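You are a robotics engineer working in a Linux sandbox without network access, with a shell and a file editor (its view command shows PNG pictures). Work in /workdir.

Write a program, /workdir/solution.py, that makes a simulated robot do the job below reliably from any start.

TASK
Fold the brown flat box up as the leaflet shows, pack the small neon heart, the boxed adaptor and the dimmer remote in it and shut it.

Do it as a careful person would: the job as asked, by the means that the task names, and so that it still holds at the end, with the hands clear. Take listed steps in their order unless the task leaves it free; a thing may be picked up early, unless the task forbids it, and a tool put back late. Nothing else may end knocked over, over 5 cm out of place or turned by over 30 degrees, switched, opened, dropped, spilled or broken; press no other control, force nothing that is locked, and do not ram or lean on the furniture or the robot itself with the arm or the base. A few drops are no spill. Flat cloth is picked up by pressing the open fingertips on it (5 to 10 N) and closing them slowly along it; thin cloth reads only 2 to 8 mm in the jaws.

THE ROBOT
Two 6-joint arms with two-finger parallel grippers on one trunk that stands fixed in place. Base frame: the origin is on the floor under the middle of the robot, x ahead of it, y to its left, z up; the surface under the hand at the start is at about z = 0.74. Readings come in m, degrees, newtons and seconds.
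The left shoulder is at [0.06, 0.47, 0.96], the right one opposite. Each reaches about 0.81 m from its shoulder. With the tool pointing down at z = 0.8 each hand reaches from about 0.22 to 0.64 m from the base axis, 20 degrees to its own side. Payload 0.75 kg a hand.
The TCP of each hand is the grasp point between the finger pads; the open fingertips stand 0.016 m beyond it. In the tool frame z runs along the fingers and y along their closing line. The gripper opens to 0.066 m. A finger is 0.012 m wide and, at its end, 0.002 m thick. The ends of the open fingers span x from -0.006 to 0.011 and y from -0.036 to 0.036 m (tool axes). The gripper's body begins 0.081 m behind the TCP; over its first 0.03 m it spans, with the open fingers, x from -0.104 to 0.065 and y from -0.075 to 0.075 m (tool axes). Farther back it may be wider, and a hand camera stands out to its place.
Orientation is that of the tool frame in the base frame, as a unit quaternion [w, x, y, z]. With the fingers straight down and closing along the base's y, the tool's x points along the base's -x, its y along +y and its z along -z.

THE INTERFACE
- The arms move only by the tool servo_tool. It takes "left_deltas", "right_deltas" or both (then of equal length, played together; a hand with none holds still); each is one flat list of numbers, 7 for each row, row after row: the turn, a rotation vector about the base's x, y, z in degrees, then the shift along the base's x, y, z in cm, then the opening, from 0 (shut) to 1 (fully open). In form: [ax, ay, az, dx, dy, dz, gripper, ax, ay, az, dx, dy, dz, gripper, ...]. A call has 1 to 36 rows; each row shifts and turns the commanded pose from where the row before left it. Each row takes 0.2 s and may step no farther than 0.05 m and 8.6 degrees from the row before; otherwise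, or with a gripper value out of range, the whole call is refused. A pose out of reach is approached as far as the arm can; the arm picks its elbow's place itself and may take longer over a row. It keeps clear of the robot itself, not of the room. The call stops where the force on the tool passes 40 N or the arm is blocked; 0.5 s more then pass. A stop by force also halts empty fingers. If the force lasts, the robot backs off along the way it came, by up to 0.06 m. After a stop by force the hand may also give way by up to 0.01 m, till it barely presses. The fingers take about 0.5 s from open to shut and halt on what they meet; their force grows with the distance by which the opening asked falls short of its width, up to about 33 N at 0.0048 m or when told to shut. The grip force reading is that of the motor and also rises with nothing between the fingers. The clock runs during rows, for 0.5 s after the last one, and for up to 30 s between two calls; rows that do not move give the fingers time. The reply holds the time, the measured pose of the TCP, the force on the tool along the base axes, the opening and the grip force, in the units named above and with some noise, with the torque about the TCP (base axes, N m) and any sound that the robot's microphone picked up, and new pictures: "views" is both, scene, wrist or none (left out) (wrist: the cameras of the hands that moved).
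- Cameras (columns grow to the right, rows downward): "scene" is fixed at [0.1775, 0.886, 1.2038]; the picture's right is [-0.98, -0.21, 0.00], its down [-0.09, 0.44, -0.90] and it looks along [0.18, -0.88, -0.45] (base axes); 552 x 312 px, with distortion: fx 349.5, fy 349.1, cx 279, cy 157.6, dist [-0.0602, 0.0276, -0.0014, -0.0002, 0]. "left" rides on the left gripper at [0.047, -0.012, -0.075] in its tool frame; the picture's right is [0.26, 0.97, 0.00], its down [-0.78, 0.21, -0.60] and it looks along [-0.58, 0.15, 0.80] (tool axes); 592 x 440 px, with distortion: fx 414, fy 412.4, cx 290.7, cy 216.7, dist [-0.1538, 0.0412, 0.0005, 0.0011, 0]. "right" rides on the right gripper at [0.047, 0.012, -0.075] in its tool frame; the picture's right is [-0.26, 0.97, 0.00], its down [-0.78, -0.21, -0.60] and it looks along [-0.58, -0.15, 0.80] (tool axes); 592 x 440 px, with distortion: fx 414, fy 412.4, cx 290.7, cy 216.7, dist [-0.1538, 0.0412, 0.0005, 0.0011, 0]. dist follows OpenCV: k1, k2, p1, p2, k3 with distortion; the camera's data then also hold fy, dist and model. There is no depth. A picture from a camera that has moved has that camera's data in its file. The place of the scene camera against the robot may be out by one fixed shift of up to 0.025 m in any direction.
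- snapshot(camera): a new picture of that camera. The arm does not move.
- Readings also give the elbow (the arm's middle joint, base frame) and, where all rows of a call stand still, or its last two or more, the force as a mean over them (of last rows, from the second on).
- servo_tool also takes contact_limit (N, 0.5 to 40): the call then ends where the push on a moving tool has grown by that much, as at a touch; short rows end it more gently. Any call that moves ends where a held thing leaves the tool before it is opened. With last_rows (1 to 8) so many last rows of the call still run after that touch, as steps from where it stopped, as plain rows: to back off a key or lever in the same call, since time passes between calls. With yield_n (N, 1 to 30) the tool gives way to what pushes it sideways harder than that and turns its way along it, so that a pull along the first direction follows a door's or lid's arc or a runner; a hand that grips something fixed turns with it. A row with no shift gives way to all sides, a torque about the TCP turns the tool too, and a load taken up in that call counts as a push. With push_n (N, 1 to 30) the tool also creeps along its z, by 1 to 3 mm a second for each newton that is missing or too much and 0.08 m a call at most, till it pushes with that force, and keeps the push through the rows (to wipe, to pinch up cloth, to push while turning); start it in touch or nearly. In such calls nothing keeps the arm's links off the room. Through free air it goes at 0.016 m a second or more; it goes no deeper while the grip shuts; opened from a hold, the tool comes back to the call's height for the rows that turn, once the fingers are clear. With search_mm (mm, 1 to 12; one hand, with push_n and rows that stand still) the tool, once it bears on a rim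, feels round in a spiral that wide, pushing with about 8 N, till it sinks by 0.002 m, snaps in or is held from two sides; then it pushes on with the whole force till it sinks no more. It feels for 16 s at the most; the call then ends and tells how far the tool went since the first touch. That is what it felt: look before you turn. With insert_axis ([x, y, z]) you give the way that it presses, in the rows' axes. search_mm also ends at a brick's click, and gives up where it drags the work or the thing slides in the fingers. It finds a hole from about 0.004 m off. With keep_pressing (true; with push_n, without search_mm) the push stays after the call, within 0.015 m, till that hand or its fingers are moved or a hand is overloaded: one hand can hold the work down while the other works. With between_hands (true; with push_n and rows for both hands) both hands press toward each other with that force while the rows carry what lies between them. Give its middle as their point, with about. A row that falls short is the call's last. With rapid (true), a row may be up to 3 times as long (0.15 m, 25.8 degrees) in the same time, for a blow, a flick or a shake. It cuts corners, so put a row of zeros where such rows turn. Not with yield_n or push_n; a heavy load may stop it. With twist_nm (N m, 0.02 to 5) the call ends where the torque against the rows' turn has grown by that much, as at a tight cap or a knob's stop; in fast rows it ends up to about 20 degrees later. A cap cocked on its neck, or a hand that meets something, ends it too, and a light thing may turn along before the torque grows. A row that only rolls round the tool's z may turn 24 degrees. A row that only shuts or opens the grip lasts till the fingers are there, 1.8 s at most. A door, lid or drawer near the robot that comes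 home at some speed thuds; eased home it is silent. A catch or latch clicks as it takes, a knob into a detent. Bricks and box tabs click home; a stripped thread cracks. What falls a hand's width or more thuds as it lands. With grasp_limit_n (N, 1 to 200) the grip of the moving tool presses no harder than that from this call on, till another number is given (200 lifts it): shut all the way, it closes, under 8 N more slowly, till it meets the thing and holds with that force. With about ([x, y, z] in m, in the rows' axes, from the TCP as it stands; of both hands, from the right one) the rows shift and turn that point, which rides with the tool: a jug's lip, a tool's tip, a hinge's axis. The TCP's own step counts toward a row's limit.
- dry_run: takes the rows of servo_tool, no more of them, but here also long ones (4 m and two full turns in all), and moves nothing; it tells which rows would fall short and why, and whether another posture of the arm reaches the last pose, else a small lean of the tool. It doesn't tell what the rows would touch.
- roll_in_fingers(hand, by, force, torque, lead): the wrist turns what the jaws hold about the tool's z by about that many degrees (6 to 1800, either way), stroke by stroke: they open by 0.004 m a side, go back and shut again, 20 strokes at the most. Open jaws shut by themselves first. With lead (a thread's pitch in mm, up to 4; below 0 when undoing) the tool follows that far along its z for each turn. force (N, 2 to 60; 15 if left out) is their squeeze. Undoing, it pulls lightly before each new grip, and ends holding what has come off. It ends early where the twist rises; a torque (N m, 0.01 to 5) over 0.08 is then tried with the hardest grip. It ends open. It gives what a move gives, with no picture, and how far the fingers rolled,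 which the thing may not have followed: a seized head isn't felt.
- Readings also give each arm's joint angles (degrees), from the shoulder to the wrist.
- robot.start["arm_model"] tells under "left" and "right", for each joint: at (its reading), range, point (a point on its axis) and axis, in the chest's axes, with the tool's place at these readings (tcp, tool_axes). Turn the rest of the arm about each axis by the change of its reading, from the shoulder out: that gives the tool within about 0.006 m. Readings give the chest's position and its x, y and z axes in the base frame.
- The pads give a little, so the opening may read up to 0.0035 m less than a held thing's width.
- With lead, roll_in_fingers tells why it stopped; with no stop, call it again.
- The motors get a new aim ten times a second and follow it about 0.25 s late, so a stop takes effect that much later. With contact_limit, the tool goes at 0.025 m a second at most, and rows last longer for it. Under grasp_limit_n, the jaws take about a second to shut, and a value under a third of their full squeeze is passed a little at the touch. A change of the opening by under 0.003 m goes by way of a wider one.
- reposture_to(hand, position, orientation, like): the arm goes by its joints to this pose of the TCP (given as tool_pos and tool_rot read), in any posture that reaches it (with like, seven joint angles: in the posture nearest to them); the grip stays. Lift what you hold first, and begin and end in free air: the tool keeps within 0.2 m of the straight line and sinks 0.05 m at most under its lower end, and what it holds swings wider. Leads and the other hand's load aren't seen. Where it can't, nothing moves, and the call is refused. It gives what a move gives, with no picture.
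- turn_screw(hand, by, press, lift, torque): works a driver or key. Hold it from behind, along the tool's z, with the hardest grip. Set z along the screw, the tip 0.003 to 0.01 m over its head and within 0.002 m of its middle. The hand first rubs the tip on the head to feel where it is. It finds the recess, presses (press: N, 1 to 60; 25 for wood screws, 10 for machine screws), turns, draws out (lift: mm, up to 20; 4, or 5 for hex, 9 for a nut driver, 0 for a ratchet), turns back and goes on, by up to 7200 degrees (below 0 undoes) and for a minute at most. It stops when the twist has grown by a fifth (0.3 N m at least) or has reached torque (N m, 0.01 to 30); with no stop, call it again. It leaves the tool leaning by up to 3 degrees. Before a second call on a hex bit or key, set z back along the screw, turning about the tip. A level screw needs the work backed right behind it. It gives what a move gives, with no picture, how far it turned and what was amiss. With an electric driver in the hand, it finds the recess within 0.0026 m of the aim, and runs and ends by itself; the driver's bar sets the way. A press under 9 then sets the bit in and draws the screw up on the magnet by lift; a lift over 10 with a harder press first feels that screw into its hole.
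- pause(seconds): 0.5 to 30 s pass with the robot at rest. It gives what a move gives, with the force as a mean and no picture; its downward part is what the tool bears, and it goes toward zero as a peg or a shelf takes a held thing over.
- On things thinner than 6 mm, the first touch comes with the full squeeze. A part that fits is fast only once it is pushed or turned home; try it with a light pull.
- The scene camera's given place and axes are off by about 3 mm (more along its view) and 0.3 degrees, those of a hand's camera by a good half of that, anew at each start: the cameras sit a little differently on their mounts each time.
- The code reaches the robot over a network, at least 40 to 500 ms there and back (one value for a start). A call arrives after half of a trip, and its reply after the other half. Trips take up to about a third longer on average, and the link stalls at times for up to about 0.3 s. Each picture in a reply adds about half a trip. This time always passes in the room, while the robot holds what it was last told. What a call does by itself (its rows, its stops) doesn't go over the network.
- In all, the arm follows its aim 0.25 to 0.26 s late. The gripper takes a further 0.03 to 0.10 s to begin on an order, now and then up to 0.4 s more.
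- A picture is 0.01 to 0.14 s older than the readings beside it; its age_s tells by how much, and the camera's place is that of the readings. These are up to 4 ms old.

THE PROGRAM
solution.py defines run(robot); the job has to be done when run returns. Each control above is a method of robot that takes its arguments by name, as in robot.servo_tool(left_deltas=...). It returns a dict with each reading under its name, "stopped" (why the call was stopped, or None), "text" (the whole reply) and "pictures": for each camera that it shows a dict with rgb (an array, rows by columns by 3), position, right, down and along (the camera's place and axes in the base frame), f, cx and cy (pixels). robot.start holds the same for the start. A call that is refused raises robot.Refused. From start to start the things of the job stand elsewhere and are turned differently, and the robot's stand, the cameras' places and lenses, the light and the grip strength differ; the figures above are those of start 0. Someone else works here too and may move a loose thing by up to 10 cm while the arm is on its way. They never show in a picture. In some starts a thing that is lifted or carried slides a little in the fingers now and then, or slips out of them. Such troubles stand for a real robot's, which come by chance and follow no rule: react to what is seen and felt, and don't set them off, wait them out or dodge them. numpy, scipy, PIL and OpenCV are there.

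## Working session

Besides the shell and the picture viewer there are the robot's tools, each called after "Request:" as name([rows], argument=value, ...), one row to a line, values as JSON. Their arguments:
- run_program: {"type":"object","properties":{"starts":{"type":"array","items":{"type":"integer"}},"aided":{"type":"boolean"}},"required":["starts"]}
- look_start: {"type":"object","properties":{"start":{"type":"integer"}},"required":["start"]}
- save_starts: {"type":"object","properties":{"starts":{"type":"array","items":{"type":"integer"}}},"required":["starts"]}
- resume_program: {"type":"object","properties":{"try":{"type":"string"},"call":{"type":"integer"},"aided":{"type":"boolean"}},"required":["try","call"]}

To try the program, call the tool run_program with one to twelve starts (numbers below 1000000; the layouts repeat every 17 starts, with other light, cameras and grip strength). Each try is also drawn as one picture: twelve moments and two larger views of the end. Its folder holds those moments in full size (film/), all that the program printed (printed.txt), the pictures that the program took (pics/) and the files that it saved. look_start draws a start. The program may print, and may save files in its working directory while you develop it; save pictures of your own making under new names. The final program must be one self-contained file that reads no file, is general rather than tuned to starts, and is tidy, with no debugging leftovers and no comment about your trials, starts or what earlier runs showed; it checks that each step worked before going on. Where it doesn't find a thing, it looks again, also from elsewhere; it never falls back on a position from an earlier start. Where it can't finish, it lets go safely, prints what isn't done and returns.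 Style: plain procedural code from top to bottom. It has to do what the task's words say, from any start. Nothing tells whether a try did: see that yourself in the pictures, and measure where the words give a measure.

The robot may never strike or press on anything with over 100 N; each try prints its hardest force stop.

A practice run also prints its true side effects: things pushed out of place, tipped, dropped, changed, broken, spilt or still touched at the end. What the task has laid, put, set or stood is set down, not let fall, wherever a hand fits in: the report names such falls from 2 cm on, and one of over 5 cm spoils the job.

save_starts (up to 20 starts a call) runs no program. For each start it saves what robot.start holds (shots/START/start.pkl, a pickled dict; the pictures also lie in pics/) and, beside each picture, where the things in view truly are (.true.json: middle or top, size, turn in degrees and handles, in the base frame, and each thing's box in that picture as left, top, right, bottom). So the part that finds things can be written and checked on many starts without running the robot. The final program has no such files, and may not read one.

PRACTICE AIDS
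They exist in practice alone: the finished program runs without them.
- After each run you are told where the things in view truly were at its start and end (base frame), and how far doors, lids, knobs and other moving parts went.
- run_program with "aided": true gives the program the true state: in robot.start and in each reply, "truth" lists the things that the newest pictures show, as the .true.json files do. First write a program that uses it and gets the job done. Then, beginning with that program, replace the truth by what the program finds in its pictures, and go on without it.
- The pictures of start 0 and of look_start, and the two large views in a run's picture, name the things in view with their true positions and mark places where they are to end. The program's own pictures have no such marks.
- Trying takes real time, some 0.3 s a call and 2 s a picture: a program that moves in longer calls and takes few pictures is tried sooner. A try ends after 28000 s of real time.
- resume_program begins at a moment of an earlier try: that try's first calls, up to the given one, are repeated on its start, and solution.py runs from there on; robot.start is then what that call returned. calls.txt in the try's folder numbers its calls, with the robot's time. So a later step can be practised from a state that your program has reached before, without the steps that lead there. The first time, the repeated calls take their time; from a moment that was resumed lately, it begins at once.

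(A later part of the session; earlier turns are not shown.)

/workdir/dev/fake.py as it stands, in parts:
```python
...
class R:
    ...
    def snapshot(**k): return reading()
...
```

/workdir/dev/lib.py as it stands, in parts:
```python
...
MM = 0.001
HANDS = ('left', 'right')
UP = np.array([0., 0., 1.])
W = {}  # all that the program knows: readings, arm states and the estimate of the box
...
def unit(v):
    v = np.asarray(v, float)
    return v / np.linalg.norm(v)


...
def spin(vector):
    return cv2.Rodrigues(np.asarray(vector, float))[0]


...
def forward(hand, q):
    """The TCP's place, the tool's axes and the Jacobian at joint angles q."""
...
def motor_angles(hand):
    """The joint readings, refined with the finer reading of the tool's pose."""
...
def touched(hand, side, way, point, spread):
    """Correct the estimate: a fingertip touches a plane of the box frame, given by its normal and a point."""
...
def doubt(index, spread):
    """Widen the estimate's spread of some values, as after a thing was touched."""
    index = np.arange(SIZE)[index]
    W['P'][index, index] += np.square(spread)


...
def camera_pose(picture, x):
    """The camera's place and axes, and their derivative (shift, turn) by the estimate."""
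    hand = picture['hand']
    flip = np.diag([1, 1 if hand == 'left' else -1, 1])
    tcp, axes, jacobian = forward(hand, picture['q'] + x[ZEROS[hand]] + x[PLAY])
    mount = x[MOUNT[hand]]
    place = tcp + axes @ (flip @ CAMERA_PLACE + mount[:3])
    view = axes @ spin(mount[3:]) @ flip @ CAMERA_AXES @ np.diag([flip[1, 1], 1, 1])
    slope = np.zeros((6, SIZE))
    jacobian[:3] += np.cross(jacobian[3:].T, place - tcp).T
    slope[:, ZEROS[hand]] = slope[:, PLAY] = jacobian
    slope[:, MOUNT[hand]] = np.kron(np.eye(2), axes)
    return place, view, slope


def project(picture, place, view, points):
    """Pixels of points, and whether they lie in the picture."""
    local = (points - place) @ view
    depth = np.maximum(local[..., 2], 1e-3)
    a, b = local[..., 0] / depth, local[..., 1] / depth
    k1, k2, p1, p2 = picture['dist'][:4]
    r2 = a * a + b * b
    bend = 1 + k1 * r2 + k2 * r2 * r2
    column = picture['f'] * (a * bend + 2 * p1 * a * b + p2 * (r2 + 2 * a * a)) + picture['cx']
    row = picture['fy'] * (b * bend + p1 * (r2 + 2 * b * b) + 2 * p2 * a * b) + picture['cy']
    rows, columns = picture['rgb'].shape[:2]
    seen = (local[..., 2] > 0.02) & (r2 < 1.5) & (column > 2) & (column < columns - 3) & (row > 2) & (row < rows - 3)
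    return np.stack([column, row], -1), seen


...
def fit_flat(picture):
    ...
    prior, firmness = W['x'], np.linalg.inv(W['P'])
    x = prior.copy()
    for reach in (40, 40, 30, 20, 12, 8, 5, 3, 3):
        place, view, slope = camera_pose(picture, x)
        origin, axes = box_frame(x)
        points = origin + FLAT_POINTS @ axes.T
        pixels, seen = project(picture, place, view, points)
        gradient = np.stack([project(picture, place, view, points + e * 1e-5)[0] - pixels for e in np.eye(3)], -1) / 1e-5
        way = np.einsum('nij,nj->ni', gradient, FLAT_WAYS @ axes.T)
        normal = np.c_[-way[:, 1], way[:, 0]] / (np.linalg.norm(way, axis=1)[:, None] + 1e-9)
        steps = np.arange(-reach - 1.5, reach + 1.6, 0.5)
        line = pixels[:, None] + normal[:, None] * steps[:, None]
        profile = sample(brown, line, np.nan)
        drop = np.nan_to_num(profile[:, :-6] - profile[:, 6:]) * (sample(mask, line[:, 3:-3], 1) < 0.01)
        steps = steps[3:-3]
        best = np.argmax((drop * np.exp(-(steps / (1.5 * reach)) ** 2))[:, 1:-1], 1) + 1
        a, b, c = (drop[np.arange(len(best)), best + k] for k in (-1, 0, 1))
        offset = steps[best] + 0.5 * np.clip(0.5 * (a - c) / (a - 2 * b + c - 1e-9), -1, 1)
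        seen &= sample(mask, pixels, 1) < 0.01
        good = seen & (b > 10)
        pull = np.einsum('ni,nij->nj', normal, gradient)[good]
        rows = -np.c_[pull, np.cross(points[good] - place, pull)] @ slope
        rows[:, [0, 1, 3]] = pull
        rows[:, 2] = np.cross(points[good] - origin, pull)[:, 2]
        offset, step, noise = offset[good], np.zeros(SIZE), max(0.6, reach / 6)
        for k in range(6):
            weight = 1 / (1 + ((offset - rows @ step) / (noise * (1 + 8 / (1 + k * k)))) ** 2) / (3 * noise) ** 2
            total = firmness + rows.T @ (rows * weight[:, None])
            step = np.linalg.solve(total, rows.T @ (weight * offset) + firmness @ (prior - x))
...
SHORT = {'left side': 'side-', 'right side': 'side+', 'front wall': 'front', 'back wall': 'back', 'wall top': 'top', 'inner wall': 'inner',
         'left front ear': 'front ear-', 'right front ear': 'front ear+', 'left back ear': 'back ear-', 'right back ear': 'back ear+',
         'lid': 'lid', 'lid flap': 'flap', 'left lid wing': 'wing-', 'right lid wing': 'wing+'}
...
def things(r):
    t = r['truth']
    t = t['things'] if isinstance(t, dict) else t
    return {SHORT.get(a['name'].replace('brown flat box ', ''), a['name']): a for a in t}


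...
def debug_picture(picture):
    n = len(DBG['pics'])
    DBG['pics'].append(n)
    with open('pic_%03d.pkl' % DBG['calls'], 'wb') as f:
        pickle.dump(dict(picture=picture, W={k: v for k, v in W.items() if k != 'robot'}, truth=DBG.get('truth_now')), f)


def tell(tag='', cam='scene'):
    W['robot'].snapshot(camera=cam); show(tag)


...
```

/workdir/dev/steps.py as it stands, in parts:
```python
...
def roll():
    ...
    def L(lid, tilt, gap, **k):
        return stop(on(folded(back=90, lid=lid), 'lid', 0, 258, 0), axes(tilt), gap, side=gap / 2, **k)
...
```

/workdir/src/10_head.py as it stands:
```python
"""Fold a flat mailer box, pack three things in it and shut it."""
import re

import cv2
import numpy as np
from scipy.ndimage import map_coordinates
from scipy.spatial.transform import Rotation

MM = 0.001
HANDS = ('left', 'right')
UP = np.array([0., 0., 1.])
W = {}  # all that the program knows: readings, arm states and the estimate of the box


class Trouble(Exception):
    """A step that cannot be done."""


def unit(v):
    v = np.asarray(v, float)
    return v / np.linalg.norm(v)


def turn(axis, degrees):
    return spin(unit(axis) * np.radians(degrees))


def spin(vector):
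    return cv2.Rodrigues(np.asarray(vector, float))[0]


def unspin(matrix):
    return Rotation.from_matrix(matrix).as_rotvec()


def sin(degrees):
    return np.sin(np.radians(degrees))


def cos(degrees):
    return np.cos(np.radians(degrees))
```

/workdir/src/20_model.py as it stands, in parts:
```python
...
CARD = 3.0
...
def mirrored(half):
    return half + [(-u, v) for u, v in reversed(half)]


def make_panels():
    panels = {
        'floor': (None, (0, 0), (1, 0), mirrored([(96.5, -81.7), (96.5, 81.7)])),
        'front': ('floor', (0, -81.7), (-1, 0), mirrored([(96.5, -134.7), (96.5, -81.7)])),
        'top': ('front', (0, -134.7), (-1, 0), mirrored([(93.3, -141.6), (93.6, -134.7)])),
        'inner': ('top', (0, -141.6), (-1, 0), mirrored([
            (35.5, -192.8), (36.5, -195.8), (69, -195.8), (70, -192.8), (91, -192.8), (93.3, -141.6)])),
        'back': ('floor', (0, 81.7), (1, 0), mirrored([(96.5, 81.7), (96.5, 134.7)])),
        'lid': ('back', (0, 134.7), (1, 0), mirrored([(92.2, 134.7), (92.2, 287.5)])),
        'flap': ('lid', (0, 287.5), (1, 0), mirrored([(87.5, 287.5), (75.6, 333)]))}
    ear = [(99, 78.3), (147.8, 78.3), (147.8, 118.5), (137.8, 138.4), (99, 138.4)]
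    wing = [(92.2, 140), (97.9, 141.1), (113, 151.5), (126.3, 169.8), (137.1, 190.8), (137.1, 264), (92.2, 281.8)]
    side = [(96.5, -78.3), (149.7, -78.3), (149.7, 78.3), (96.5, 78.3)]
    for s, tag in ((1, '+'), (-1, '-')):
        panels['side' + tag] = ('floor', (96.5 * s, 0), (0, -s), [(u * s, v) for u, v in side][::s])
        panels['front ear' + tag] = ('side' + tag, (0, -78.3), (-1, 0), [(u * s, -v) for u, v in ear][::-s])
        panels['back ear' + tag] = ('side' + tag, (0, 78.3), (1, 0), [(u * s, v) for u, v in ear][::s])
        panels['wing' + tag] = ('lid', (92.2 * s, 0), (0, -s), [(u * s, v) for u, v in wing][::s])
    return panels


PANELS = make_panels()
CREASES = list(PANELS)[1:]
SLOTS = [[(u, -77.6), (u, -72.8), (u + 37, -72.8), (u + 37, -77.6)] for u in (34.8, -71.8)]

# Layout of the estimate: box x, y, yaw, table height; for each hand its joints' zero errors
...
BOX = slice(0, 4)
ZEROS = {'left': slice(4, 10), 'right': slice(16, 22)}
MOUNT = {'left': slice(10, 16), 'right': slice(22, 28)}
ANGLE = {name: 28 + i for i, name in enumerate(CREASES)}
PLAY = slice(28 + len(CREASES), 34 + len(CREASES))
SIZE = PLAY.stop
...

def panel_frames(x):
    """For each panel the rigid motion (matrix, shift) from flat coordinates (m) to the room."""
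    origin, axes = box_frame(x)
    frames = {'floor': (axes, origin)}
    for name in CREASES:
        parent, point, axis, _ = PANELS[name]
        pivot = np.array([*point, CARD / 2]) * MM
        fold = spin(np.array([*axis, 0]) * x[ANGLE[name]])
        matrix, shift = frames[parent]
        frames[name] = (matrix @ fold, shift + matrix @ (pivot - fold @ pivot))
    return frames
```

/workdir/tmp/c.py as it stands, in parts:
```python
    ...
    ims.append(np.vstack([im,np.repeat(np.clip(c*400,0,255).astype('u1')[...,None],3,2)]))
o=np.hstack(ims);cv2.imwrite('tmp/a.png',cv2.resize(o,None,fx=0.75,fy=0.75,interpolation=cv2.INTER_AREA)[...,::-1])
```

```bash
cd /workdir; cat > tmp/col.py <<'E'
import pickle,json,cv2,numpy as np
exec(open('src/10_head.py').read()+open('src/20_model.py').read()+open('src/30_arms.py').read()+open('src/40_see.py').read())
np.set_printoptions(precision=2,suppress=True,linewidth=200)
for s in range(17):
    st=pickle.load(open(f'shots/{s}/start.pkl','rb'))
    out=f'{s:2d}'
    for cam in ('left','right'):
        p=st['pictures'][cam]; f=cv2.GaussianBlur(p['rgb'].astype('f4'),(0,0),1)+8
        t=np.log((f[...,0]+f[...,1])/2/f[...,2]); r=np.log(f[...,0]/f[...,1]); L=f.mean(2)
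        pale=(L>120)&(np.abs(t-0.05)<0.2)&(np.abs(r)<0.15)
        t0,r0,L0=np.median(t[pale]),np.median(r[pale]),np.median(L[pale])
        fing=f[330:400,30:60].reshape(-1,3).mean(0)-8; top=f[100:112,90:130].reshape(-1,3).mean(0)-8 if cam=='left' else f[100:112,460:500].reshape(-1,3).mean(0)-8
        card=(t-t0>0.2)&(r-r0<0.27)&(r-r0>0.05)&(L>90)
        out+=f' | {cam[0]} tab {t0:.2f} {r0:.2f} {L0:.0f} fing {top.round()}'
        if card.sum()>5000: out+=f' card t{np.percentile((t-t0)[card],[10,50,90])} r{np.percentile((r-r0)[card],[10,90])} L{np.median(L[card]):.0f}'
    print(out)
E
python3 tmp/col.py
```

```text
 0 | l tab 0.11 0.06 184 fing [38. 33. 28.] card t[0.29 0.3  0.32] r[0.14 0.16] L115 | r tab 0.13 0.06 185 fing [96. 88. 78.] card t[0.23 0.31 0.33] r[0.15 0.26] L119
 1 | l tab 0.06 0.02 174 fing [44. 39. 33.] card t[0.28 0.29 0.37] r[0.14 0.19] L120 | r tab 0.05 0.04 175 fing [42. 35. 29.] card t[0.3  0.32 0.33] r[0.16 0.17] L112
 2 | l tab 0.10 0.05 197 fing [47. 43. 39.] card t[0.29 0.31 0.32] r[0.15 0.17] L130 | r tab 0.05 0.01 177 fing [42. 40. 37.] card t[0.29 0.32 0.33] r[0.16 0.17] L116
 3 | l tab 0.06 0.02 177 fing [47. 45. 43.] card t[0.29 0.31 0.32] r[0.15 0.17] L116 | r tab 0.09 0.05 177 fing [47. 42. 36.] card t[0.3  0.32 0.33] r[0.16 0.17] L115
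 4 | l tab 0.12 0.06 188 fing [36. 31. 26.] card t[0.29 0.3  0.32] r[0.13 0.16] L129 | r tab 0.11 0.04 177 fing [44. 41. 36.] card t[0.23 0.31 0.33] r[0.15 0.26] L112
 5 | l tab 0.08 0.04 161 fing [43. 37. 32.] card t[0.29 0.31 0.33] r[0.14 0.17] L117 | r tab 0.09 0.03 168 fing [38. 34. 29.] card t[0.3  0.32 0.43] r[0.16 0.22] L112
 6 | l tab 0.08 0.02 185 fing [45. 41. 36.] card t[0.28 0.3  0.31] r[0.14 0.16] L137 | r tab 0.08 0.03 186 fing [73. 53. 62.] card t[0.25 0.32 0.42] r[0.15 0.23] L125
 7 | l tab 0.01 -0.02 191 fing [43. 43. 42.] card t[0.29 0.31 0.33] r[0.15 0.17] L135 | r tab 0.02 -0.02 173 fing [32. 32. 31.] card t[0.28 0.32 0.43] r[0.15 0.22] L123
 8 | l tab 0.10 0.05 183 fing [37. 32. 27.] card t[0.29 0.31 0.32] r[0.14 0.16] L126 | r tab 0.03 0.00 192 fing [37. 36. 34.] card t[0.29 0.32 0.33] r[0.16 0.17] L116
 9 | l tab 0.13 0.04 196 fing [44. 39. 30.] card t[0.29 0.31 0.32] r[0.15 0.16] L129 | r tab 0.07 0.02 165 fing [35. 31. 27.] card t[0.3  0.32 0.43] r[0.16 0.22] L102
10 | l tab 0.06 0.02 205 fing [42. 37. 31.] card t[0.28 0.29 0.31] r[0.13 0.15] L141 | r tab 0.07 0.01 169 fing [59. 56. 51.] card t[0.29 0.32 0.33] r[0.15 0.17] L114
11 | l tab 0.09 0.04 176 fing [39. 33. 27.] card t[0.29 0.31 0.4 ] r[0.15 0.21] L110 | r tab 0.16 0.09 162 fing [131. 118. 104.] card t[0.31 0.33 0.34] r[0.15 0.17] L101
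12 | l tab 0.08 0.02 174 fing [57. 51. 42.] card t[0.28 0.3  0.32] r[0.14 0.16] L123 | r tab 0.08 0.02 180 fing [45. 42. 38.] card t[0.28 0.32 0.33] r[0.15 0.2 ] L127
13 | l tab 0.10 0.06 185 fing [46. 40. 35.] card t[0.28 0.3  0.32] r[0.14 0.16] L121 | r tab 0.07 0.01 165 fing [32. 29. 24.] card t[0.3  0.32 0.33] r[0.16 0.17] L103
14 | l tab 0.07 0.02 186 fing [38. 33. 27.] card t[0.29 0.31 0.32] r[0.15 0.17] L120 | r tab 0.08 0.02 165 fing [55. 50. 48.]
15 | l tab 0.10 0.03 170 fing [36. 32. 26.] card t[0.29 0.31 0.32] r[0.14 0.16] L108 | r tab 0.09 0.02 176 fing [45. 44. 39.] card t[0.29 0.32 0.33] r[0.15 0.17] L113
16 | l tab 0.12 0.08 159 fing [34. 28. 22.] card t[0.29 0.31 0.32] r[0.14 0.16] L103 | r tab 0.07 0.04 180 fing [39. 34. 29.] card t[0.3  0.32 0.33] r[0.16 0.17] L121
```

```bash
cd /workdir; cat > tmp/fm.py <<'E'
import pickle,cv2,numpy as np
acc=[]
for s in range(17):
    st=pickle.load(open(f'shots/{s}/start.pkl','rb'))
    for cam in ('left','right'):
        p=st['pictures'][cam]; f=p['rgb'].max(2).astype('f4')
        a,b=np.meshgrid((np.arange(640)-320)/400,(np.arange(480)-240)/400)
        if cam=='right': a=-a
        m=cv2.remap((f<75).astype('f4'),(a*p['f']+p['cx']).astype('f4'),(b*p['fy']+p['cy']).astype('f4'),1,borderValue=0)
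        acc.append(m)
    print(s,p['rgb'].shape,p['f'],p['cx'],p['cy'],p['dist'][:2],st['left_gripper_width'])
m=(np.mean(acc,0)*255).astype('u1');m=cv2.cvtColor(m,cv2.COLOR_GRAY2BGR)
for i in range(0,640,40): cv2.line(m,(i,0),(i,480),(0,90,0),1);cv2.putText(m,'%.1f'%((i-320)/400),(i,10),0,0.35,(0,255,255))
for i in range(0,480,40): cv2.line(m,(0,i),(640,i),(0,90,0),1);cv2.putText(m,'%.1f'%((i-240)/400),(0,i),0,0.35,(0,255,255))
cv2.imwrite('tmp/a.png',cv2.resize(m,None,fx=1.4,fy=1.4))
E
python3 tmp/fm.py
```

```text
0 (440, 592, 3) 414.0 290.7 216.7 [-0.1538  0.0412] 0.0661
1 (440, 592, 3) 414.0 290.7 216.7 [-0.1538  0.0412] 0.0659
2 (440, 592, 3) 414.0 290.7 216.7 [-0.1538  0.0412] 0.0661
3 (440, 592, 3) 414.0 290.7 216.7 [-0.1538  0.0412] 0.066
4 (440, 592, 3) 414.0 290.7 216.7 [-0.1538  0.0412] 0.066
5 (440, 592, 3) 414.0 290.7 216.7 [-0.1538  0.0412] 0.0659
6 (440, 592, 3) 414.0 290.7 216.7 [-0.1538  0.0412] 0.0661
7 (440, 592, 3) 414.0 290.7 216.7 [-0.1538  0.0412] 0.066
8 (440, 592, 3) 414.0 290.7 216.7 [-0.1538  0.0412] 0.0659
9 (440, 592, 3) 414.0 290.7 216.7 [-0.1538  0.0412] 0.066
10 (440, 592, 3) 414.0 290.7 216.7 [-0.1538  0.0412] 0.0661
11 (440, 592, 3) 414.0 290.7 216.7 [-0.1538  0.0412] 0.066
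12 (440, 592, 3) 414.0 290.7 216.7 [-0.1538  0.0412] 0.066
13 (440, 592, 3) 414.0 290.7 216.7 [-0.1538  0.0412] 0.0659
14 (440, 592, 3) 414.0 290.7 216.7 [-0.1538  0.0412] 0.0659
15 (440, 592, 3) 414.0 290.7 216.7 [-0.1538  0.0412] 0.066
16 (440, 592, 3) 414.0 290.7 216.7 [-0.1538  0.0412] 0.0661
```

View /workdir/tmp/a.png

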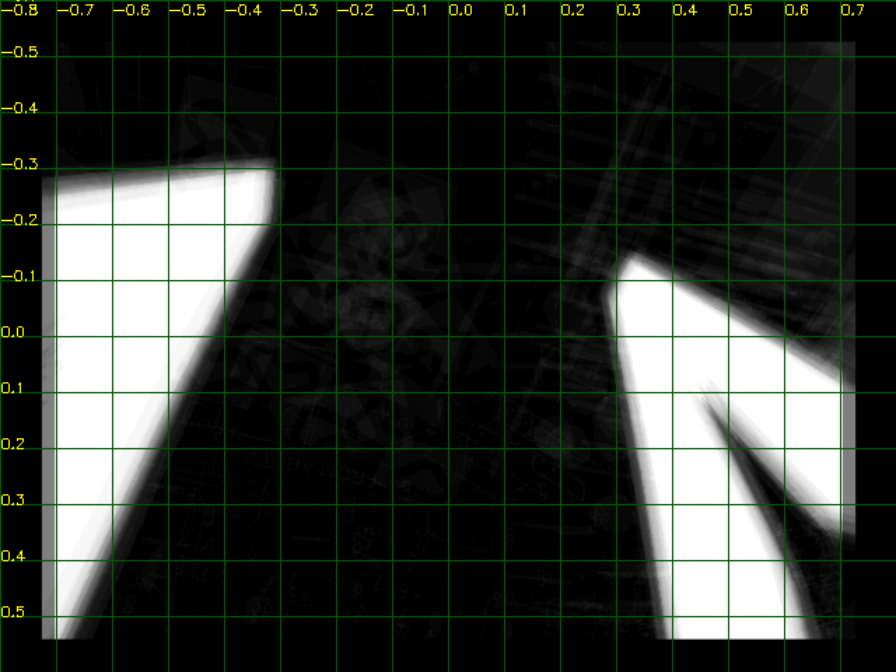

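```bash
cd /workdir; cp -r src tmp/src_052; cat > src/40_see.py <<'E'


# ---------------------------------------------------------------- seeing the box

CAMERA_PLACE = np.array([0.047, -0.0125, -0.0754])
CAMERA_AXES = Rotation.from_matrix([[0.255, -0.776, -0.577], [0.967, 0.205, 0.151], [0., -0.596, 0.803]]).as_matrix()
# The open fingers in the left camera's picture, in focal lengths from its middle.
FINGERS = np.array([[(-0.75, -0.30), (-0.295, -0.33), (-0.295, -0.19), (-0.66, 0.56), (-0.75, 0.56)],
                    [(0.325, -0.165), (0.75, 0.085), (0.75, 0.56), (0.37, 0.56), (0.27, -0.09)]])
MAP_CORNER, MAP_CELL, MAP_SHAPE = np.array([0.05, -0.25]), 0.003, (300, 250)
DICE = np.random.default_rng(0)


def set_up_estimate():
    W['x'] = np.zeros(SIZE)
    W['x'][BOX] = 0.38, 0.17, 0, 0.74
    spread = np.full(SIZE, 1e-4)
    spread[3] = 0.001
    for hand in HANDS:
        spread[ZEROS[hand]] = np.radians([0.6, 0.5, 0.6, 1.0, 2.5, 2.5])
        spread[MOUNT[hand]] = [0.001] * 3 + [0.003] * 3
    W['P'] = np.diag(spread ** 2)


def doubt(index, spread):
    """Widen the estimate's spread of some values, as after a thing was touched."""
    index = np.arange(SIZE)[index]
    W['P'][index, index] += np.square(spread)


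def table_colour(picture):
    """The colour that the pale table has in a camera."""
    rgb = picture['rgb'][::4, ::4].reshape(-1, 3).astype('f4') + 8
    pale = (rgb.min(1) > 110) & (rgb.max(1) < 1.35 * rgb.min(1))
    return np.median(rgb[pale], 0) if pale.sum() > 200 else np.full(3, 180, 'f4')


def take_picture(hand):
    """A hand camera's picture with the arm's state, its colours relative to the table's and its free part."""
    picture = dict(W['robot'].snapshot(camera=hand)['pictures'][hand], hand=hand, q=motor_angles(hand))
    debug_picture(picture)
    return develop(picture)


def develop(picture):
    hand = picture['hand']
    if 'white' not in W[hand]:
        W[hand]['white'] = table_colour(picture)
    colour = (cv2.GaussianBlur(picture['rgb'].astype('f4'), (0, 0), 0.7) + 8) / W[hand]['white']
    free = np.ones(colour.shape[:2], 'u1')
    for finger in FINGERS * [1 if hand == 'left' else -1, 1]:
        cv2.fillConvexPoly(free, (finger * picture['f'] + [picture['cx'], picture['cy']]).astype('i4'), 0)
    picture.update(colour=colour, free=free, card=card_evidence(colour) * free)
    return picture


def card_evidence(colour):
    """For each pixel 1 if it shows brown card, -1 if something else, 0 if it is too dark or too red to tell."""
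    red, green, blue = np.moveaxis(colour, -1, 0)
    tint, light = np.log((red + green) / (2 * blue)), colour.mean(2)
    unclear = (light < 0.2) | ((light < 0.4) & (tint < 0.3)) | (np.log(red / green) > 0.13 + 0.4 * np.abs(tint))
    unclear = cv2.dilate(cv2.morphologyEx(unclear.astype('u1'), cv2.MORPH_OPEN, np.ones((7, 7))), np.ones((7, 7)))
    return np.clip((tint - 0.16) / 0.09, -1, 1) * (1 - unclear)


def camera_pose(picture, x):
    """The camera's place and axes, and their derivative (shift, turn) by the estimate."""
    hand = picture['hand']
    flip = np.diag([1, 1 if hand == 'left' else -1, 1])
    tcp, axes, jacobian = forward(hand, picture['q'] + x[ZEROS[hand]] + x[PLAY])
    mount = x[MOUNT[hand]]
    place = tcp + axes @ (flip @ CAMERA_PLACE + mount[:3])
    view = axes @ spin(mount[3:]) @ flip @ CAMERA_AXES @ np.diag([flip[1, 1], 1, 1])
    slope = np.zeros((6, SIZE))
    jacobian[:3] += np.cross(jacobian[3:].T, place - tcp).T
    slope[:, ZEROS[hand]] = slope[:, PLAY] = jacobian
    slope[:, MOUNT[hand]] = np.kron(np.eye(2), axes)
    return place, view, slope


def project(picture, place, view, points):
    """Pixels of points, and whether they lie in the picture."""
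    local = (points - place) @ view
    depth = np.maximum(local[..., 2], 1e-3)
    a, b = local[..., 0] / depth, local[..., 1] / depth
    k1, k2, p1, p2 = picture['dist'][:4]
    r2 = a * a + b * b
    bend = 1 + k1 * r2 + k2 * r2 * r2
    column = picture['f'] * (a * bend + 2 * p1 * a * b + p2 * (r2 + 2 * a * a)) + picture['cx']
    row = picture['fy'] * (b * bend + p1 * (r2 + 2 * b * b) + 2 * p2 * a * b) + picture['cy']
    rows, columns = picture['rgb'].shape[:2]
    seen = (local[..., 2] > 0.02) & (r2 < 1.5) & (column > 2) & (column < columns - 3) & (row > 2) & (row < rows - 3)
    return np.stack([column, row], -1), seen


def from_above(picture, image, corner, cell, shape, height=0.0):
    """An image of the picture laid on a level plane so high over the table: columns along x, rows along y."""
    place, view, _ = camera_pose(picture, W['x'])
    rows, columns = np.indices(shape)
    points = np.stack([corner[0] + columns * cell, corner[1] + rows * cell, np.full(shape, W['x'][3] + height)], -1)
    pixels, seen = project(picture, place, view, points)
    pixels[~seen] = -10
    return cv2.remap(image.astype('f4'), pixels.astype('f4'), None, cv2.INTER_LINEAR)


def cover(picture, evidence, guesses):
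    """For each guess of the estimate, the sum of the evidence that the box's outline would cover."""
    place = camera_pose(picture, W['x'])[0]
    shadows = []
    for name, (matrix, shift) in panel_frames(guesses).items():
        points = np.swapaxes(matrix @ CORNERS[name].T, 1, 2) + shift[:, None] - place
        scale = (place[2] - W['x'][3]) / np.maximum(-points[..., 2:], 0.01)
        shadows.append(np.round((place[:2] + points[..., :2] * scale - MAP_CORNER) / MAP_CELL * 4).astype('i4'))
    sums = []
    for polygons in zip(*shadows):
        mask = np.zeros(MAP_SHAPE, 'u1')
        for polygon in polygons:
            cv2.fillConvexPoly(mask, polygon, 1, shift=2)
        sums.append(cv2.mean(evidence, mask)[0] * cv2.countNonZero(mask))
    return np.array(sums)


def search_box(pictures, low, high):
    """The estimate between two bounds whose outline covers the most card and the least else."""
    maps = [from_above(picture, picture['card'], MAP_CORNER, MAP_CELL, MAP_SHAPE) for picture in pictures]
    guesses, best = DICE.uniform(low, high, (1500, SIZE)), np.zeros((0, SIZE))
    for width_left in 0.15 * 0.7 ** np.arange(8):
        guesses = np.vstack([best, guesses])
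        scores = sum(cover(picture, evidence, guesses) for picture, evidence in zip(pictures, maps))
        best = guesses[np.argsort(-scores)[:15]]
        blend = best[DICE.integers(15, size=(3, 200))]
        guesses = blend[0] + 0.5 * (blend[1] - blend[2]) + DICE.normal(size=(200, SIZE)) * width_left * (high - low) / 2
        guesses = np.clip(guesses, low, high)
    return best[0]


def hits_box(frames, place, points):
    """Whether the rays from a place through points meet any panel."""
    hit = np.zeros(len(points), bool)
    for name, (matrix, shift) in frames.items():
        normals, limits = FACES[name]
        room = limits - normals @ ((place - shift) @ matrix)
        rate = (points - place) @ matrix @ normals.T + 1e-12
        enter, leave = np.where(rate < 0, room / rate, 0).max(1), np.where(rate > 0, room / rate, 1e9).min(1)
        hit |= enter < leave
    return hit


def silhouette(x, place):
    """Points on the box's outline as seen from a place, the outward direction at each,
    and how each moves with the estimate."""
    frames = panel_frames(x)
    points, ways, slopes = [], [], []
    for name, (matrix, shift) in frames.items():
        rim = RIMS[name][0] @ matrix.T + shift
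        slope = np.zeros((len(rim), 3, SIZE))
        slope[:, :, [0, 1, 3]] = np.eye(3)
        slope[:, :, 2] = np.cross(UP, rim - frames['floor'][1])
        points.append(rim)
        ways.append(RIMS[name][1] @ matrix.T)
        slopes.append(slope)
        while name != 'floor':
            parent, point, axis, _ = PANELS[name]
            matrix, shift = frames[parent]
            pivot = matrix @ np.array([*point, CARD / 2]) * MM + shift
            slope[:, :, ANGLE[name]] = np.cross(matrix @ [*axis, 0], rim - pivot)
            name = parent
    points, slopes = np.vstack(points), np.vstack(slopes)
    aside = np.cross(np.vstack(ways), points - place)
    aside /= np.linalg.norm(aside, axis=1)[:, None] + 1e-12
    aside *= np.where(hits_box(frames, place, points + aside * 0.2 * MM), -1, 1)[:, None]
    for distance in (0.2, 2, 4):
        free = ~hits_box(frames, place, points + aside * distance * MM)
        points, aside, slopes = points[free], aside[free], slopes[free]
    return points, aside, slopes


def sample(image, pixels):
    return map_coordinates(image, [pixels[..., 1], pixels[..., 0]], order=1)


def outline_misses(picture, x, reach):
    """By how many pixels the card's edges in the picture lie off the expected outline (nan where there is none
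    within reach), and how that outline moves with the estimate."""
    place, view, camera_slope = camera_pose(picture, x)
    points, aside, slopes = silhouette(x, place)
    pixels, seen = project(picture, place, view, points)
    points, aside, slopes, pixels = points[seen], aside[seen], slopes[seen], pixels[seen]
    gradient = np.stack([project(picture, place, view, points + e * 1e-5)[0] - pixels for e in np.eye(3)], -1) / 1e-5
    tangent = np.einsum('nij,nj->ni', gradient, np.cross(points - place, aside))
    normal = np.c_[-tangent[:, 1], tangent[:, 0]] / (np.linalg.norm(tangent, axis=1)[:, None] + 1e-9)
    normal *= np.sign(np.einsum('ni,nij,nj->n', normal, gradient, aside))[:, None]
    steps = np.arange(-reach - 3, reach + 3.1)
    profile = sample(picture['card'], pixels[:, None] + normal[:, None] * steps[:, None])
    inside, outside = profile[:, 2:-3], profile[:, 3:-2]
    crossing = (inside > 0) & (outside <= 0) & (profile[:, :-5] > 0.3) & (profile[:, 5:] < -0.3)
    offsets = np.where(crossing, steps[2:-3] + inside / np.maximum(inside - outside, 1e-6), 1e3)
    misses = offsets[np.arange(len(offsets)), np.abs(offsets).argmin(1)]
    clear = np.all(profile[:, reach:reach + 7] != 0, 1)
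    pull = np.einsum('ni,nij->nj', normal, gradient)
    rows = np.einsum('ni,nij->nj', pull, slopes) - np.c_[pull, np.cross(points - place, pull)] @ camera_slope
    return np.where(misses < 1e3, misses, np.nan)[clear], rows[clear]


def fit_box(picture, x):
    """Correct the estimate by the box's outline in a picture, beginning at x. Tells whether they agree."""
    W['x'][PLAY] = 0
    W['P'][PLAY] = W['P'][:, PLAY] = 0
    doubt(PLAY, np.radians(0.07))
    prior, firmness = W['x'], np.linalg.inv(W['P'])
    for reach in (40, 30, 20, 12, 8, 5, 3, 3):
        misses, rows = outline_misses(picture, x, reach)
        found = np.isfinite(misses)
        rows, offsets, step, noise = rows[found], misses[found], np.zeros(SIZE), max(0.6, reach / 8)
        for k in range(6):
            weight = 1 / (1 + ((offsets - rows @ step) / (noise * (1 + 8 / (1 + k * k)))) ** 2) / (3 * noise) ** 2
            total = firmness + rows.T @ (rows * weight[:, None])
            step = np.linalg.solve(total, rows.T @ (weight * offsets) + firmness @ (prior - x))
        x = x + step
    share = np.sum(np.abs(offsets - rows @ step) < 2) / max(len(misses), 1)
    debug_fit(picture, len(misses), share, x)
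    if share < 0.65 or len(misses) < 30:
        return False
    W['x'], W['P'] = x, np.linalg.inv(total)
    return True
E
python3 - <<'E'
import re
s=open('/workdir/src/20_model.py').read()
s=s.replace("""SLOTS = [[(u, -77.6), (u, -72.8), (u + 37, -72.8), (u + 37, -77.6)] for u in (34.8, -71.8)]
""","""CORNERS = {name: np.array([(u, v, CARD / 2) for u, v in panel[3]]) * MM for name, panel in PANELS.items()}


def faces(corners):
    \"\"\"The outward normals of a panel's faces, and their distances from the origin.\"\"\"
    normals = np.array([unit(np.cross(b - a, UP)) for a, b in zip(corners, np.roll(corners, -1, 0))])
    return np.vstack([normals, UP, -UP]), np.r_[np.sum(normals * corners, 1), CARD * MM, 0]


def rim(corners):
    \"\"\"Points along the edges of both faces of a panel, and the edges' directions there.\"\"\"
    points, ways = [], []
    for a, b in zip(corners, np.roll(corners, -1, 0)):
        count = int(np.linalg.norm(b - a) / (4 * MM))
        for t in (np.arange(count) + 0.5) / count:
            points += [a + (b - a) * t + UP * CARD / 2 * MM * side for side in (-1, 1)]
            ways += [unit(b - a)] * 2
    return np.array(points), np.array(ways)


FACES = {name: faces(corners) for name, corners in CORNERS.items()}
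RIMS = {name: rim(corners) for name, corners in CORNERS.items()}
""")
s=s.replace("""        'inner': ('top', (0, -141.6), (-1, 0), mirrored([
            (35.5, -192.8), (36.5, -195.8), (69, -195.8), (70, -192.8), (91, -192.8), (93.3, -141.6)])),
""","""        'inner': ('top', (0, -141.6), (-1, 0), mirrored([(91, -192.8), (93.3, -141.6)])),
""")
s=s.replace("""[(u * s, v) for u, v in wing][::s])
""","""[(u * s, v) for u, v in wing][::s])
        panels['tab' + tag] = ('inner', (0, -192.8), (-1, 0), [(u * s, v) for u, v in tab][::s])
""")
s=s.replace("""    side = [(96.5""","""    tab = [(35.5, -192.8), (36.5, -195.8), (69, -195.8), (70, -192.8)]
    side = [(96.5""")
i=s.index('def panel_frames')
s=s[:i]+'''def panel_frames(x):
    """For each panel the rigid motion (matrix, shift) from flat coordinates (m) to the room.
    x is one estimate or a stack of them."""
    frames = {'floor': (Rotation.from_rotvec(x[..., 2:3] * UP).as_matrix(), x[..., [0, 1, 3]])}
    for name in CREASES:
        parent, point, axis, _ = PANELS[name]
        pivot = np.array([*point, CARD / 2]) * MM
        fold = Rotation.from_rotvec(x[..., ANGLE[name], None] * np.array([*axis, 0])).as_matrix()
        matrix, shift = frames[parent]
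        frames[name] = (matrix @ fold, shift + (matrix @ (pivot - fold @ pivot)[..., None])[..., 0])
    return frames
'''
open('/workdir/src/20_model.py','w').write(s)
E
cat > dev/vt.py <<'E'
"""offline vision helpers"""
import pickle,glob,sys,time,warnings
warnings.simplefilter('ignore')
exec(''.join(open(f).read() for f in sorted(glob.glob('/workdir/src/[1-4]*.py'))))
np.set_printoptions(precision=1,suppress=True,linewidth=200)
LAST={}
def debug_fit(picture,n,share,x): LAST.update(n=n,share=share,x=x)
OLD=['front','top','inner','back','lid','flap','side+','front ear+','back ear+','wing+','side-','front ear-','back ear-','wing-']
def load(f):
    d=pickle.load(open(f,'rb')); W.clear(); W.update(d['W'])
    if len(W['x'])!=SIZE:
        x=np.zeros(SIZE);P=np.eye(SIZE)*1e-8;x[:28]=W['x'][:28];P[:28,:28]=W['P'][:28,:28]
        for i,n in enumerate(OLD): x[ANGLE[n]]=W['x'][28+i]
        W['x'],W['P']=x,P
        st=pickle.load(open('/workdir/shots/4/start.pkl','rb'))
        for h in HANDS: W[h]['white']=table_colour(st['pictures'][h])
    t=d['truth'] or {}; xt=W['x'].copy(); b=t.get('brown flat box')
    if b: xt[:3]=b['centre'][0],b['centre'][1],np.radians(b['yaw'])
    for k,v in t.items():
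        if k in ANGLE: xt[ANGLE[k]]=np.radians(v['now'])
    return develop(d['picture']),xt,t
def draw(picture,x,text=''):
    im=picture['rgb'].copy(); im[picture['card']==0]//=2
    place,view,_=camera_pose(picture,x); pts,_,_=silhouette(x,place); px,seen=project(picture,place,view,pts)
    for p in px[seen]: cv2.circle(im,tuple((p*8).astype(int)),10,(0,0,255),-1,cv2.LINE_AA,3)
    cv2.putText(im,text,(4,430),0,0.8,(255,255,0),2); return im
def montage(ims,cols,sc):
    ims=[cv2.resize(i,None,fx=sc,fy=sc,interpolation=cv2.INTER_AREA) for i in ims]
    while len(ims)%cols: ims.append(ims[0]*0)
    cv2.imwrite('/workdir/tmp/a.png',np.vstack([np.hstack(ims[i:i+cols]) for i in range(0,len(ims),cols)])[...,::-1])
E
cat > tmp/t1.py <<'E'
exec(open('/workdir/dev/vt.py').read())
L=[('033',n,['side+']) for n in (37,51,66,78)]+[('033',n,['side-']) for n in (89,127,170,179,196)]+[('035',n,['side-']) for n in (129,143,158,166)]+[('041',189,['front ear+']),('041',204,['front ear-']),('041',219,['front','top']),('041',237,[]),('041',250,[]),('041',258,[]),('046',298,[]),('046',317,['back','lid']),('046',325,['back','lid','wing+']),('047',347,['back','lid','wing+']),('047',356,['back','lid','flap']),('047',365,['lid','flap']),('049',366,['lid','flap']),('052',375,['lid','flap'])]
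ims=[]
for r,n,names in L:
    pic,xt,t=load(f'/workdir/runs/{r}_start4/pic_{n:03d}.pkl')
    W['x']=xt.copy(); W['x'][:3]+=DICE.uniform(-1,1,3)*[0.02,0.02,0.08]
    span=np.zeros(SIZE); span[:3]=0.035,0.035,0.15
    for k in names: span[ANGLE[k]]=0.6; W['x'][ANGLE[k]]+=DICE.uniform(-.4,.4)
    doubt(slice(0,SIZE),span)
    for k in CREASES:
        if xt[ANGLE[k]]!=0: doubt(ANGLE[k],0.02)
    t0=time.time(); x=search_box([pic],W['x']-span,W['x']+span); t1=time.time(); ok=fit_box(pic,x); t2=time.time()
    e=lambda x:np.r_[(x-xt)[:2]*1000,np.degrees((x-xt)[[2]+[ANGLE[k] for k in names]])]
    sd=np.sqrt(np.diag(W['P']))
    print(r,n,ok,LAST['n'],'%.2f'%LAST['share'],np.degrees([xt[ANGLE[k]] for k in names]),'search',e(x),'fit',e(LAST['x']),'sd',e(sd+xt),'%.1f %.1f'%(t1-t0,t2-t1))
    ims.append(draw(pic,LAST['x'],f'{r} {n}'))
montage(ims[-15:],5,0.6)
E
python3 tmp/t1.py
```

```text
033 37 True 88 1.00 [0.1] search [ 0.7 -2.  -0.7 -1.6] fit [ 1.7 -2.5 -0.6 -0.2] sd [1.3 1.1 0.3 0.9] 0.3 0.2
033 51 True 115 0.99 [12.1] search [ 0.6 -2.9 -0.4 -1.6] fit [ 2.2 -2.4 -0.5 -0.9] sd [1.1 1.7 0.3 1.8] 0.3 0.2
033 66 True 79 0.99 [27.9] search [ 1.4 -2.  -0.1 -0.9] fit [ 2.5 -1.4  0.   0. ] sd [1.1 2.1 0.3 1.6] 0.2 0.2
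033 78 True 88 1.00 [68.] search [-0.1 -1.5  0.1 -2.6] fit [ 2.6 -1.  -0.2  0.6] sd [1.2 2.  0.3 0.6] 0.2 0.2
033 89 True 86 1.00 [0.3] search [  1.8   0.6  -0.4 -15.2] fit [  1.9   1.3  -0.3 -17.6] sd [ 1.2  2.1  0.3 34.4] 0.2 0.2
033 127 True 104 0.96 [1.] search [ 5.3  3.  -0.6 -1.6] fit [2.8 3.5 0.1 0.1] sd [1.  1.8 0.3 2.2] 0.3 0.2
033 170 True 104 0.96 [1.5] search [ 3.5  3.8 -0.4 -2.6] fit [ 3.4  3.  -0.5  0.5] sd [1.  1.8 0.3 2.2] 0.3 0.2
033 179 True 107 0.95 [1.7] search [ 4.3  5.5 -0.4  5.6] fit [ 2.7  4.1 -0.1  0.4] sd [1.  1.9 0.3 2.2] 0.3 0.2
033 196 True 82 0.99 [23.] search [ 3.1  3.6 -0.1  0.2] fit [2.1 3.4 0.1 1.3] sd [1.2 2.  0.3 1.7] 0.3 0.2
035 129 True 79 0.99 [19.9] search [ 4.3  3.7 -0.5  1.2] fit [2.1 4.  0.1 1.7] sd [1.3 2.  0.3 1.9] 0.3 0.2
035 143 True 78 0.99 [38.3] search [ 2.2  4.1 -0.6  1. ] fit [ 0.1  3.6 -0.3  1.7] sd [1.4 1.9 0.3 1.1] 0.3 0.2
035 158 True 80 0.99 [75.4] search [ 3.   4.7 -0.4 -0.5] fit [ 1.7  5.7 -0.1  0.8] sd [1.4 2.3 0.4 0.8] 0.3 0.2
035 166 True 91 1.00 [84.2] search [1.1 4.5 0.2 0.4] fit [ 1.8  5.2 -0.1  0.4] sd [1.1 3.3 0.3 1.1] 0.3 0.2
041 189 True 67 0.81 [84.7] search [ 1.6 -1.1 -0.6  6.6] fit [ 1.1 -1.2 -0.7 26.9] sd [ 1.2  1.2  0.3 29.9] 0.2 0.2
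041 204 True 73 0.97 [87.3] search [ 0.6  1.8 -0.5 -3.8] fit [ 0.7  1.  -0.3 -0.1] sd [ 1.5  1.2  0.5 34.4] 0.3 0.2
041 219 True 64 0.97 [51.4 47.5] search [-1.4 -3.8 -0.2  1.7 -3.5] fit [ 1.  -0.   0.  -0.3 -0.6] sd [2.5 2.4 0.4 1.3 2.8] 0.3 0.2
041 237 True 58 0.98 [] search [-0.   0.8 -0.2] fit [-0.1  0.9 -0.6] sd [2.  1.1 0.3] 0.2 0.2
041 250 True 56 0.86 [] search [ 0.3  2.5 -1.2] fit [ 1.4 -1.1 -0.6] sd [1.5 1.4 0.5] 0.2 0.1
041 258 True 74 0.99 [] search [ 1.  -1.3  0.1] fit [-0.1 -1.  -0.4] sd [1.9 1.3 0.5] 0.2 0.2
046 298 True 63 1.00 [] search [0.7 1.  0. ] fit [ 0.9  1.5 -0.1] sd [1.7 1.6 0.3] 0.2 0.1
046 317 True 147 0.97 [40.9  3.7] search [ 0.2 -4.2 -0.8  0.6 -0.7] fit [ 0.  -6.1 -0.4 -0.9  0.8] sd [1.8 1.6 0.3 1.1 1.2] 0.2 0.2
046 325 True 88 0.98 [40.6  0.1 76.3] search [ 1.1 -6.9 -1.3 -4.9  4.8  2.9] fit [ 0.5 -5.6 -0.7 -0.7  0.3  0.4] sd [1.7 3.1 0.4 2.2 2.7 1.8] 0.2 0.1
047 347 True 40 1.00 [39.7  2.7 85.8] search [  1.8 -12.8  -0.  -12.6  13.9  -2.1] fit [  4.2 -15.7   0.5  -3.6   2.1   0.2] sd [ 3.2 13.5  0.5  9.8  9.5  1.3] 0.3 0.1
047 356 True 74 0.99 [41.8  2.8 50.7] search [-2.8 -2.4 -1.7 -5.2  1.4 29.3] fit [-2.1 -2.4 -0.8 -0.5 -0.   2.3] sd [1.8 1.4 0.4 1.7 2.5 3.1] 0.2 0.2
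047 365 True 79 0.78 [  2.4 102.9] search [ 23.6 -27.6   1.7  -5.8 -40.7] fit [-6.9 -2.6 -4.   0.7 -3.1] sd [8.6 5.6 2.1 1.5 1.3] 0.3 0.1
049 366 True 96 0.99 [51.3 49.9] search [ 3.  -1.1 -0.7  0.3 -2.8] fit [ 1.8 -0.4 -0.   0.1 -1.9] sd [1.6 1.5 0.4 1.5 3.8] 0.2 0.1
052 375 False 42 0.55 [83.8 93.7] search [ 18.3   3.5   4.8 -25.5  57. ] fit [-12.2   2.6  -1.1  -2.3  22.5] sd [35.  35.   8.6 34.4 34.4] 0.3 0.1
```

View /workdir/tmp/a.png

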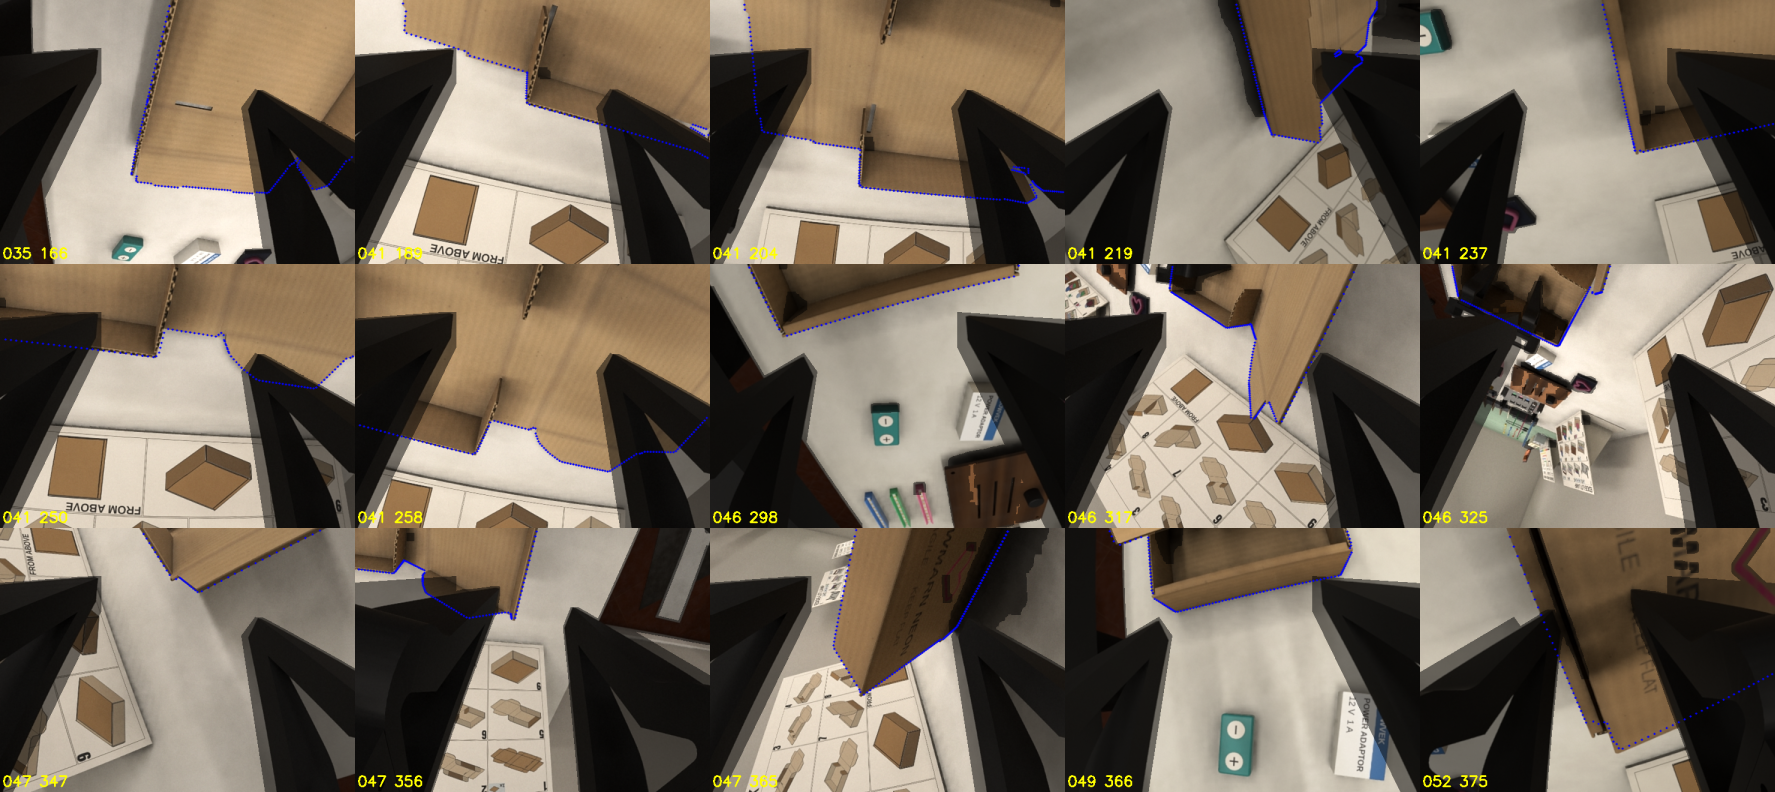

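```bash
cd /workdir; cat > tmp/t2.py <<'E'
exec(open('/workdir/dev/vt.py').read())
L=[('033',n) for n in (37,51,66,78,89,127,170,179,196)]+[('035',n) for n in (129,143,158,166,174)]+[('041',n) for n in (189,204,219,237,250,258,281)]+[('045',284),('045',295),('046',298),('046',317),('046',325),('046',333),('046',342),('047',340),('047',356),('049',366)]
D=[]
for r,n in L:
    pic,xt,t=load(f'/workdir/runs/{r}_start4/pic_{n:03d}.pkl')
    if 'brown flat box' in t and pic['width']>0.06: D.append((r,n,pic,xt))
x0=W['x'].copy();print('cal',np.degrees(x0[4:10]),x0[10:13]*1000,np.degrees(x0[13:16]),'|',np.degrees(x0[16:22]),x0[22:25]*1000,np.degrees(x0[25:28]),x0[3]*1000)
set_up_estimate(); W['x'][3:28]=x0[3:28]
def prep(xt,sp):
    W['x'][:3]=xt[:3];W['x'][28:]=xt[28:]
    for i in [0,1,2]+list(range(28,SIZE)): W['P'][i]=W['P'][:,i]=0
    doubt(slice(0,3),sp);doubt(slice(28,SIZE),0.005)
for r,n,pic,xt in D:
    prep(xt,[0.0006,0.0006,0.005]); fit_box(pic,W['x'].copy())
x0=W['x'].copy();print('all',np.degrees(x0[4:10]),x0[10:13]*1000,np.degrees(x0[13:16]),'|',np.degrees(x0[16:22]),x0[22:25]*1000,np.degrees(x0[25:28]),x0[3]*1000)
P0=W['P'].copy()
for r,n,pic,xt in D:
    W['x'],W['P']=x0.copy(),P0.copy();prep(xt,[0.02,0.02,0.1]); fit_box(pic,W['x'].copy()); e=LAST['x']-xt
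    print(r,n,pic['hand'],e[:2]*1000,np.degrees(e[2]).round(1),np.degrees(pic['q']).round(),'%.2f'%LAST['share'])
E
python3 tmp/t2.py
```

```text
cal [ 0.5 -0.8  0.8  0.3 -2.  -1.7] [-0.9  0.1 -0. ] [-0.1 -0.   0. ] | [-0.2  0.2 -0.3  0.4  0.6  0.1] [-0.4 -0.7  0.7] [ 0.1 -0.   0. ] 740.449028180443
all [ 0.8 -0.5  1.4  0.1 -2.8 -1.3] [-2.   0.1 -4.2] [ 0.  -0.1  0. ] | [-0.2  0.1 -0.2  0.4  0.8  0. ] [-0.5 -0.9  0.9] [-0.  -0.1  0. ] 739.2375739103843
033 51 left [ 0.2 -4. ] -0.5 [ 31.  38.  74.  -0.  71. -58.] 0.99
033 66 left [ 0.5 -3.5] 0.0 [ 30.  37.  76.  -1.  69. -58.] 0.99
033 78 left [ 0.1 -3.5] -0.1 [ 31.  33.  82.  -1.  67. -57.] 1.00
033 89 left [-0.7 -1.3] -0.2 [ 33.  28.  90.  -0.  63. -56.] 1.00
033 127 left [0.5 2.3] 0.2 [ 53.  12. 118.  -0.  52. -36.] 0.97
033 170 left [1.  1.9] -0.5 [ 53.  12. 117.  -0.  53. -35.] 0.97
033 179 left [0.5 2.9] 0.0 [ 54.  10. 119.  -0.  52. -35.] 0.96
033 196 left [0.3 1.4] 0.1 [ 53.  11. 117.  -0.  53. -36.] 0.99
035 129 left [0.5 1.9] 0.1 [ 53.  13. 116.   0.  54. -36.] 0.99
035 143 left [-0.7  1.3] -0.5 [ 52.  12. 116.   0.  54. -36.] 0.99
035 158 left [0.6 2.7] -0.3 [ 50.  15. 113.  -0.  54. -37.] 0.99
035 166 left [-0.7  2.4] -0.1 [ 49.   9. 119.  -6.  51. -34.] 1.00
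041 189 left [ 0.7 -1.5] -0.6 [41. 34. 75.  2. 75. 48.] 0.79
041 204 left [0.7 0.9] -0.2 [52. 20. 98. -2. 64. 54.] 0.97
041 219 right [0.6 0.5] 0.4 [49. 26. 99. 60. 34. -0.] 0.98
041 237 right [-0.2 -0.1] -0.4 [57. 49. 47.  1. 83. 58.] 0.98
041 250 left [-0.2  2. ] -1.6 [38. 30. 83. -2. 71. 35.] 0.85
041 258 left [ 0.1 -0.3] -0.6 [ 46.  16. 106.   1.  62.  51.] 0.95
041 281 left [ 1.  -2.1] 0.0 [ -5.  -5. 112.  35.  80. -12.] 0.99
045 284 right [0.  0.4] 0.1 [58. 56. 37.  1. 84. 58.] 0.96
045 295 right [0.4 0.3] 0.0 [ 59.  55.  29.  -1.  94. 149.] 1.00
046 298 right [-0.5 -0.4] 0.0 [ 59.  55.  28.  -1.  94. 149.] 1.00
046 317 left [ 0.2 -1.1] 0.2 [ -8.  -1. 117.  46.  79. -21.] 0.97
046 325 left [ 0.6 -3. ] -0.5 [  1.  18.  89.  35.  81. -83.] 0.98
046 333 left [4.1 0.6] 1.2 [ -5. -26. 142.  40.  71.  58.] 0.88
047 340 left [ 3.1 -1.2] -0.1 [-21. -10. 138.  46.  79.  95.] 1.00
049 366 right [ 0.2 -0.5] 0.1 [ 39.  18. 105.  57.  42.  88.] 0.82
```

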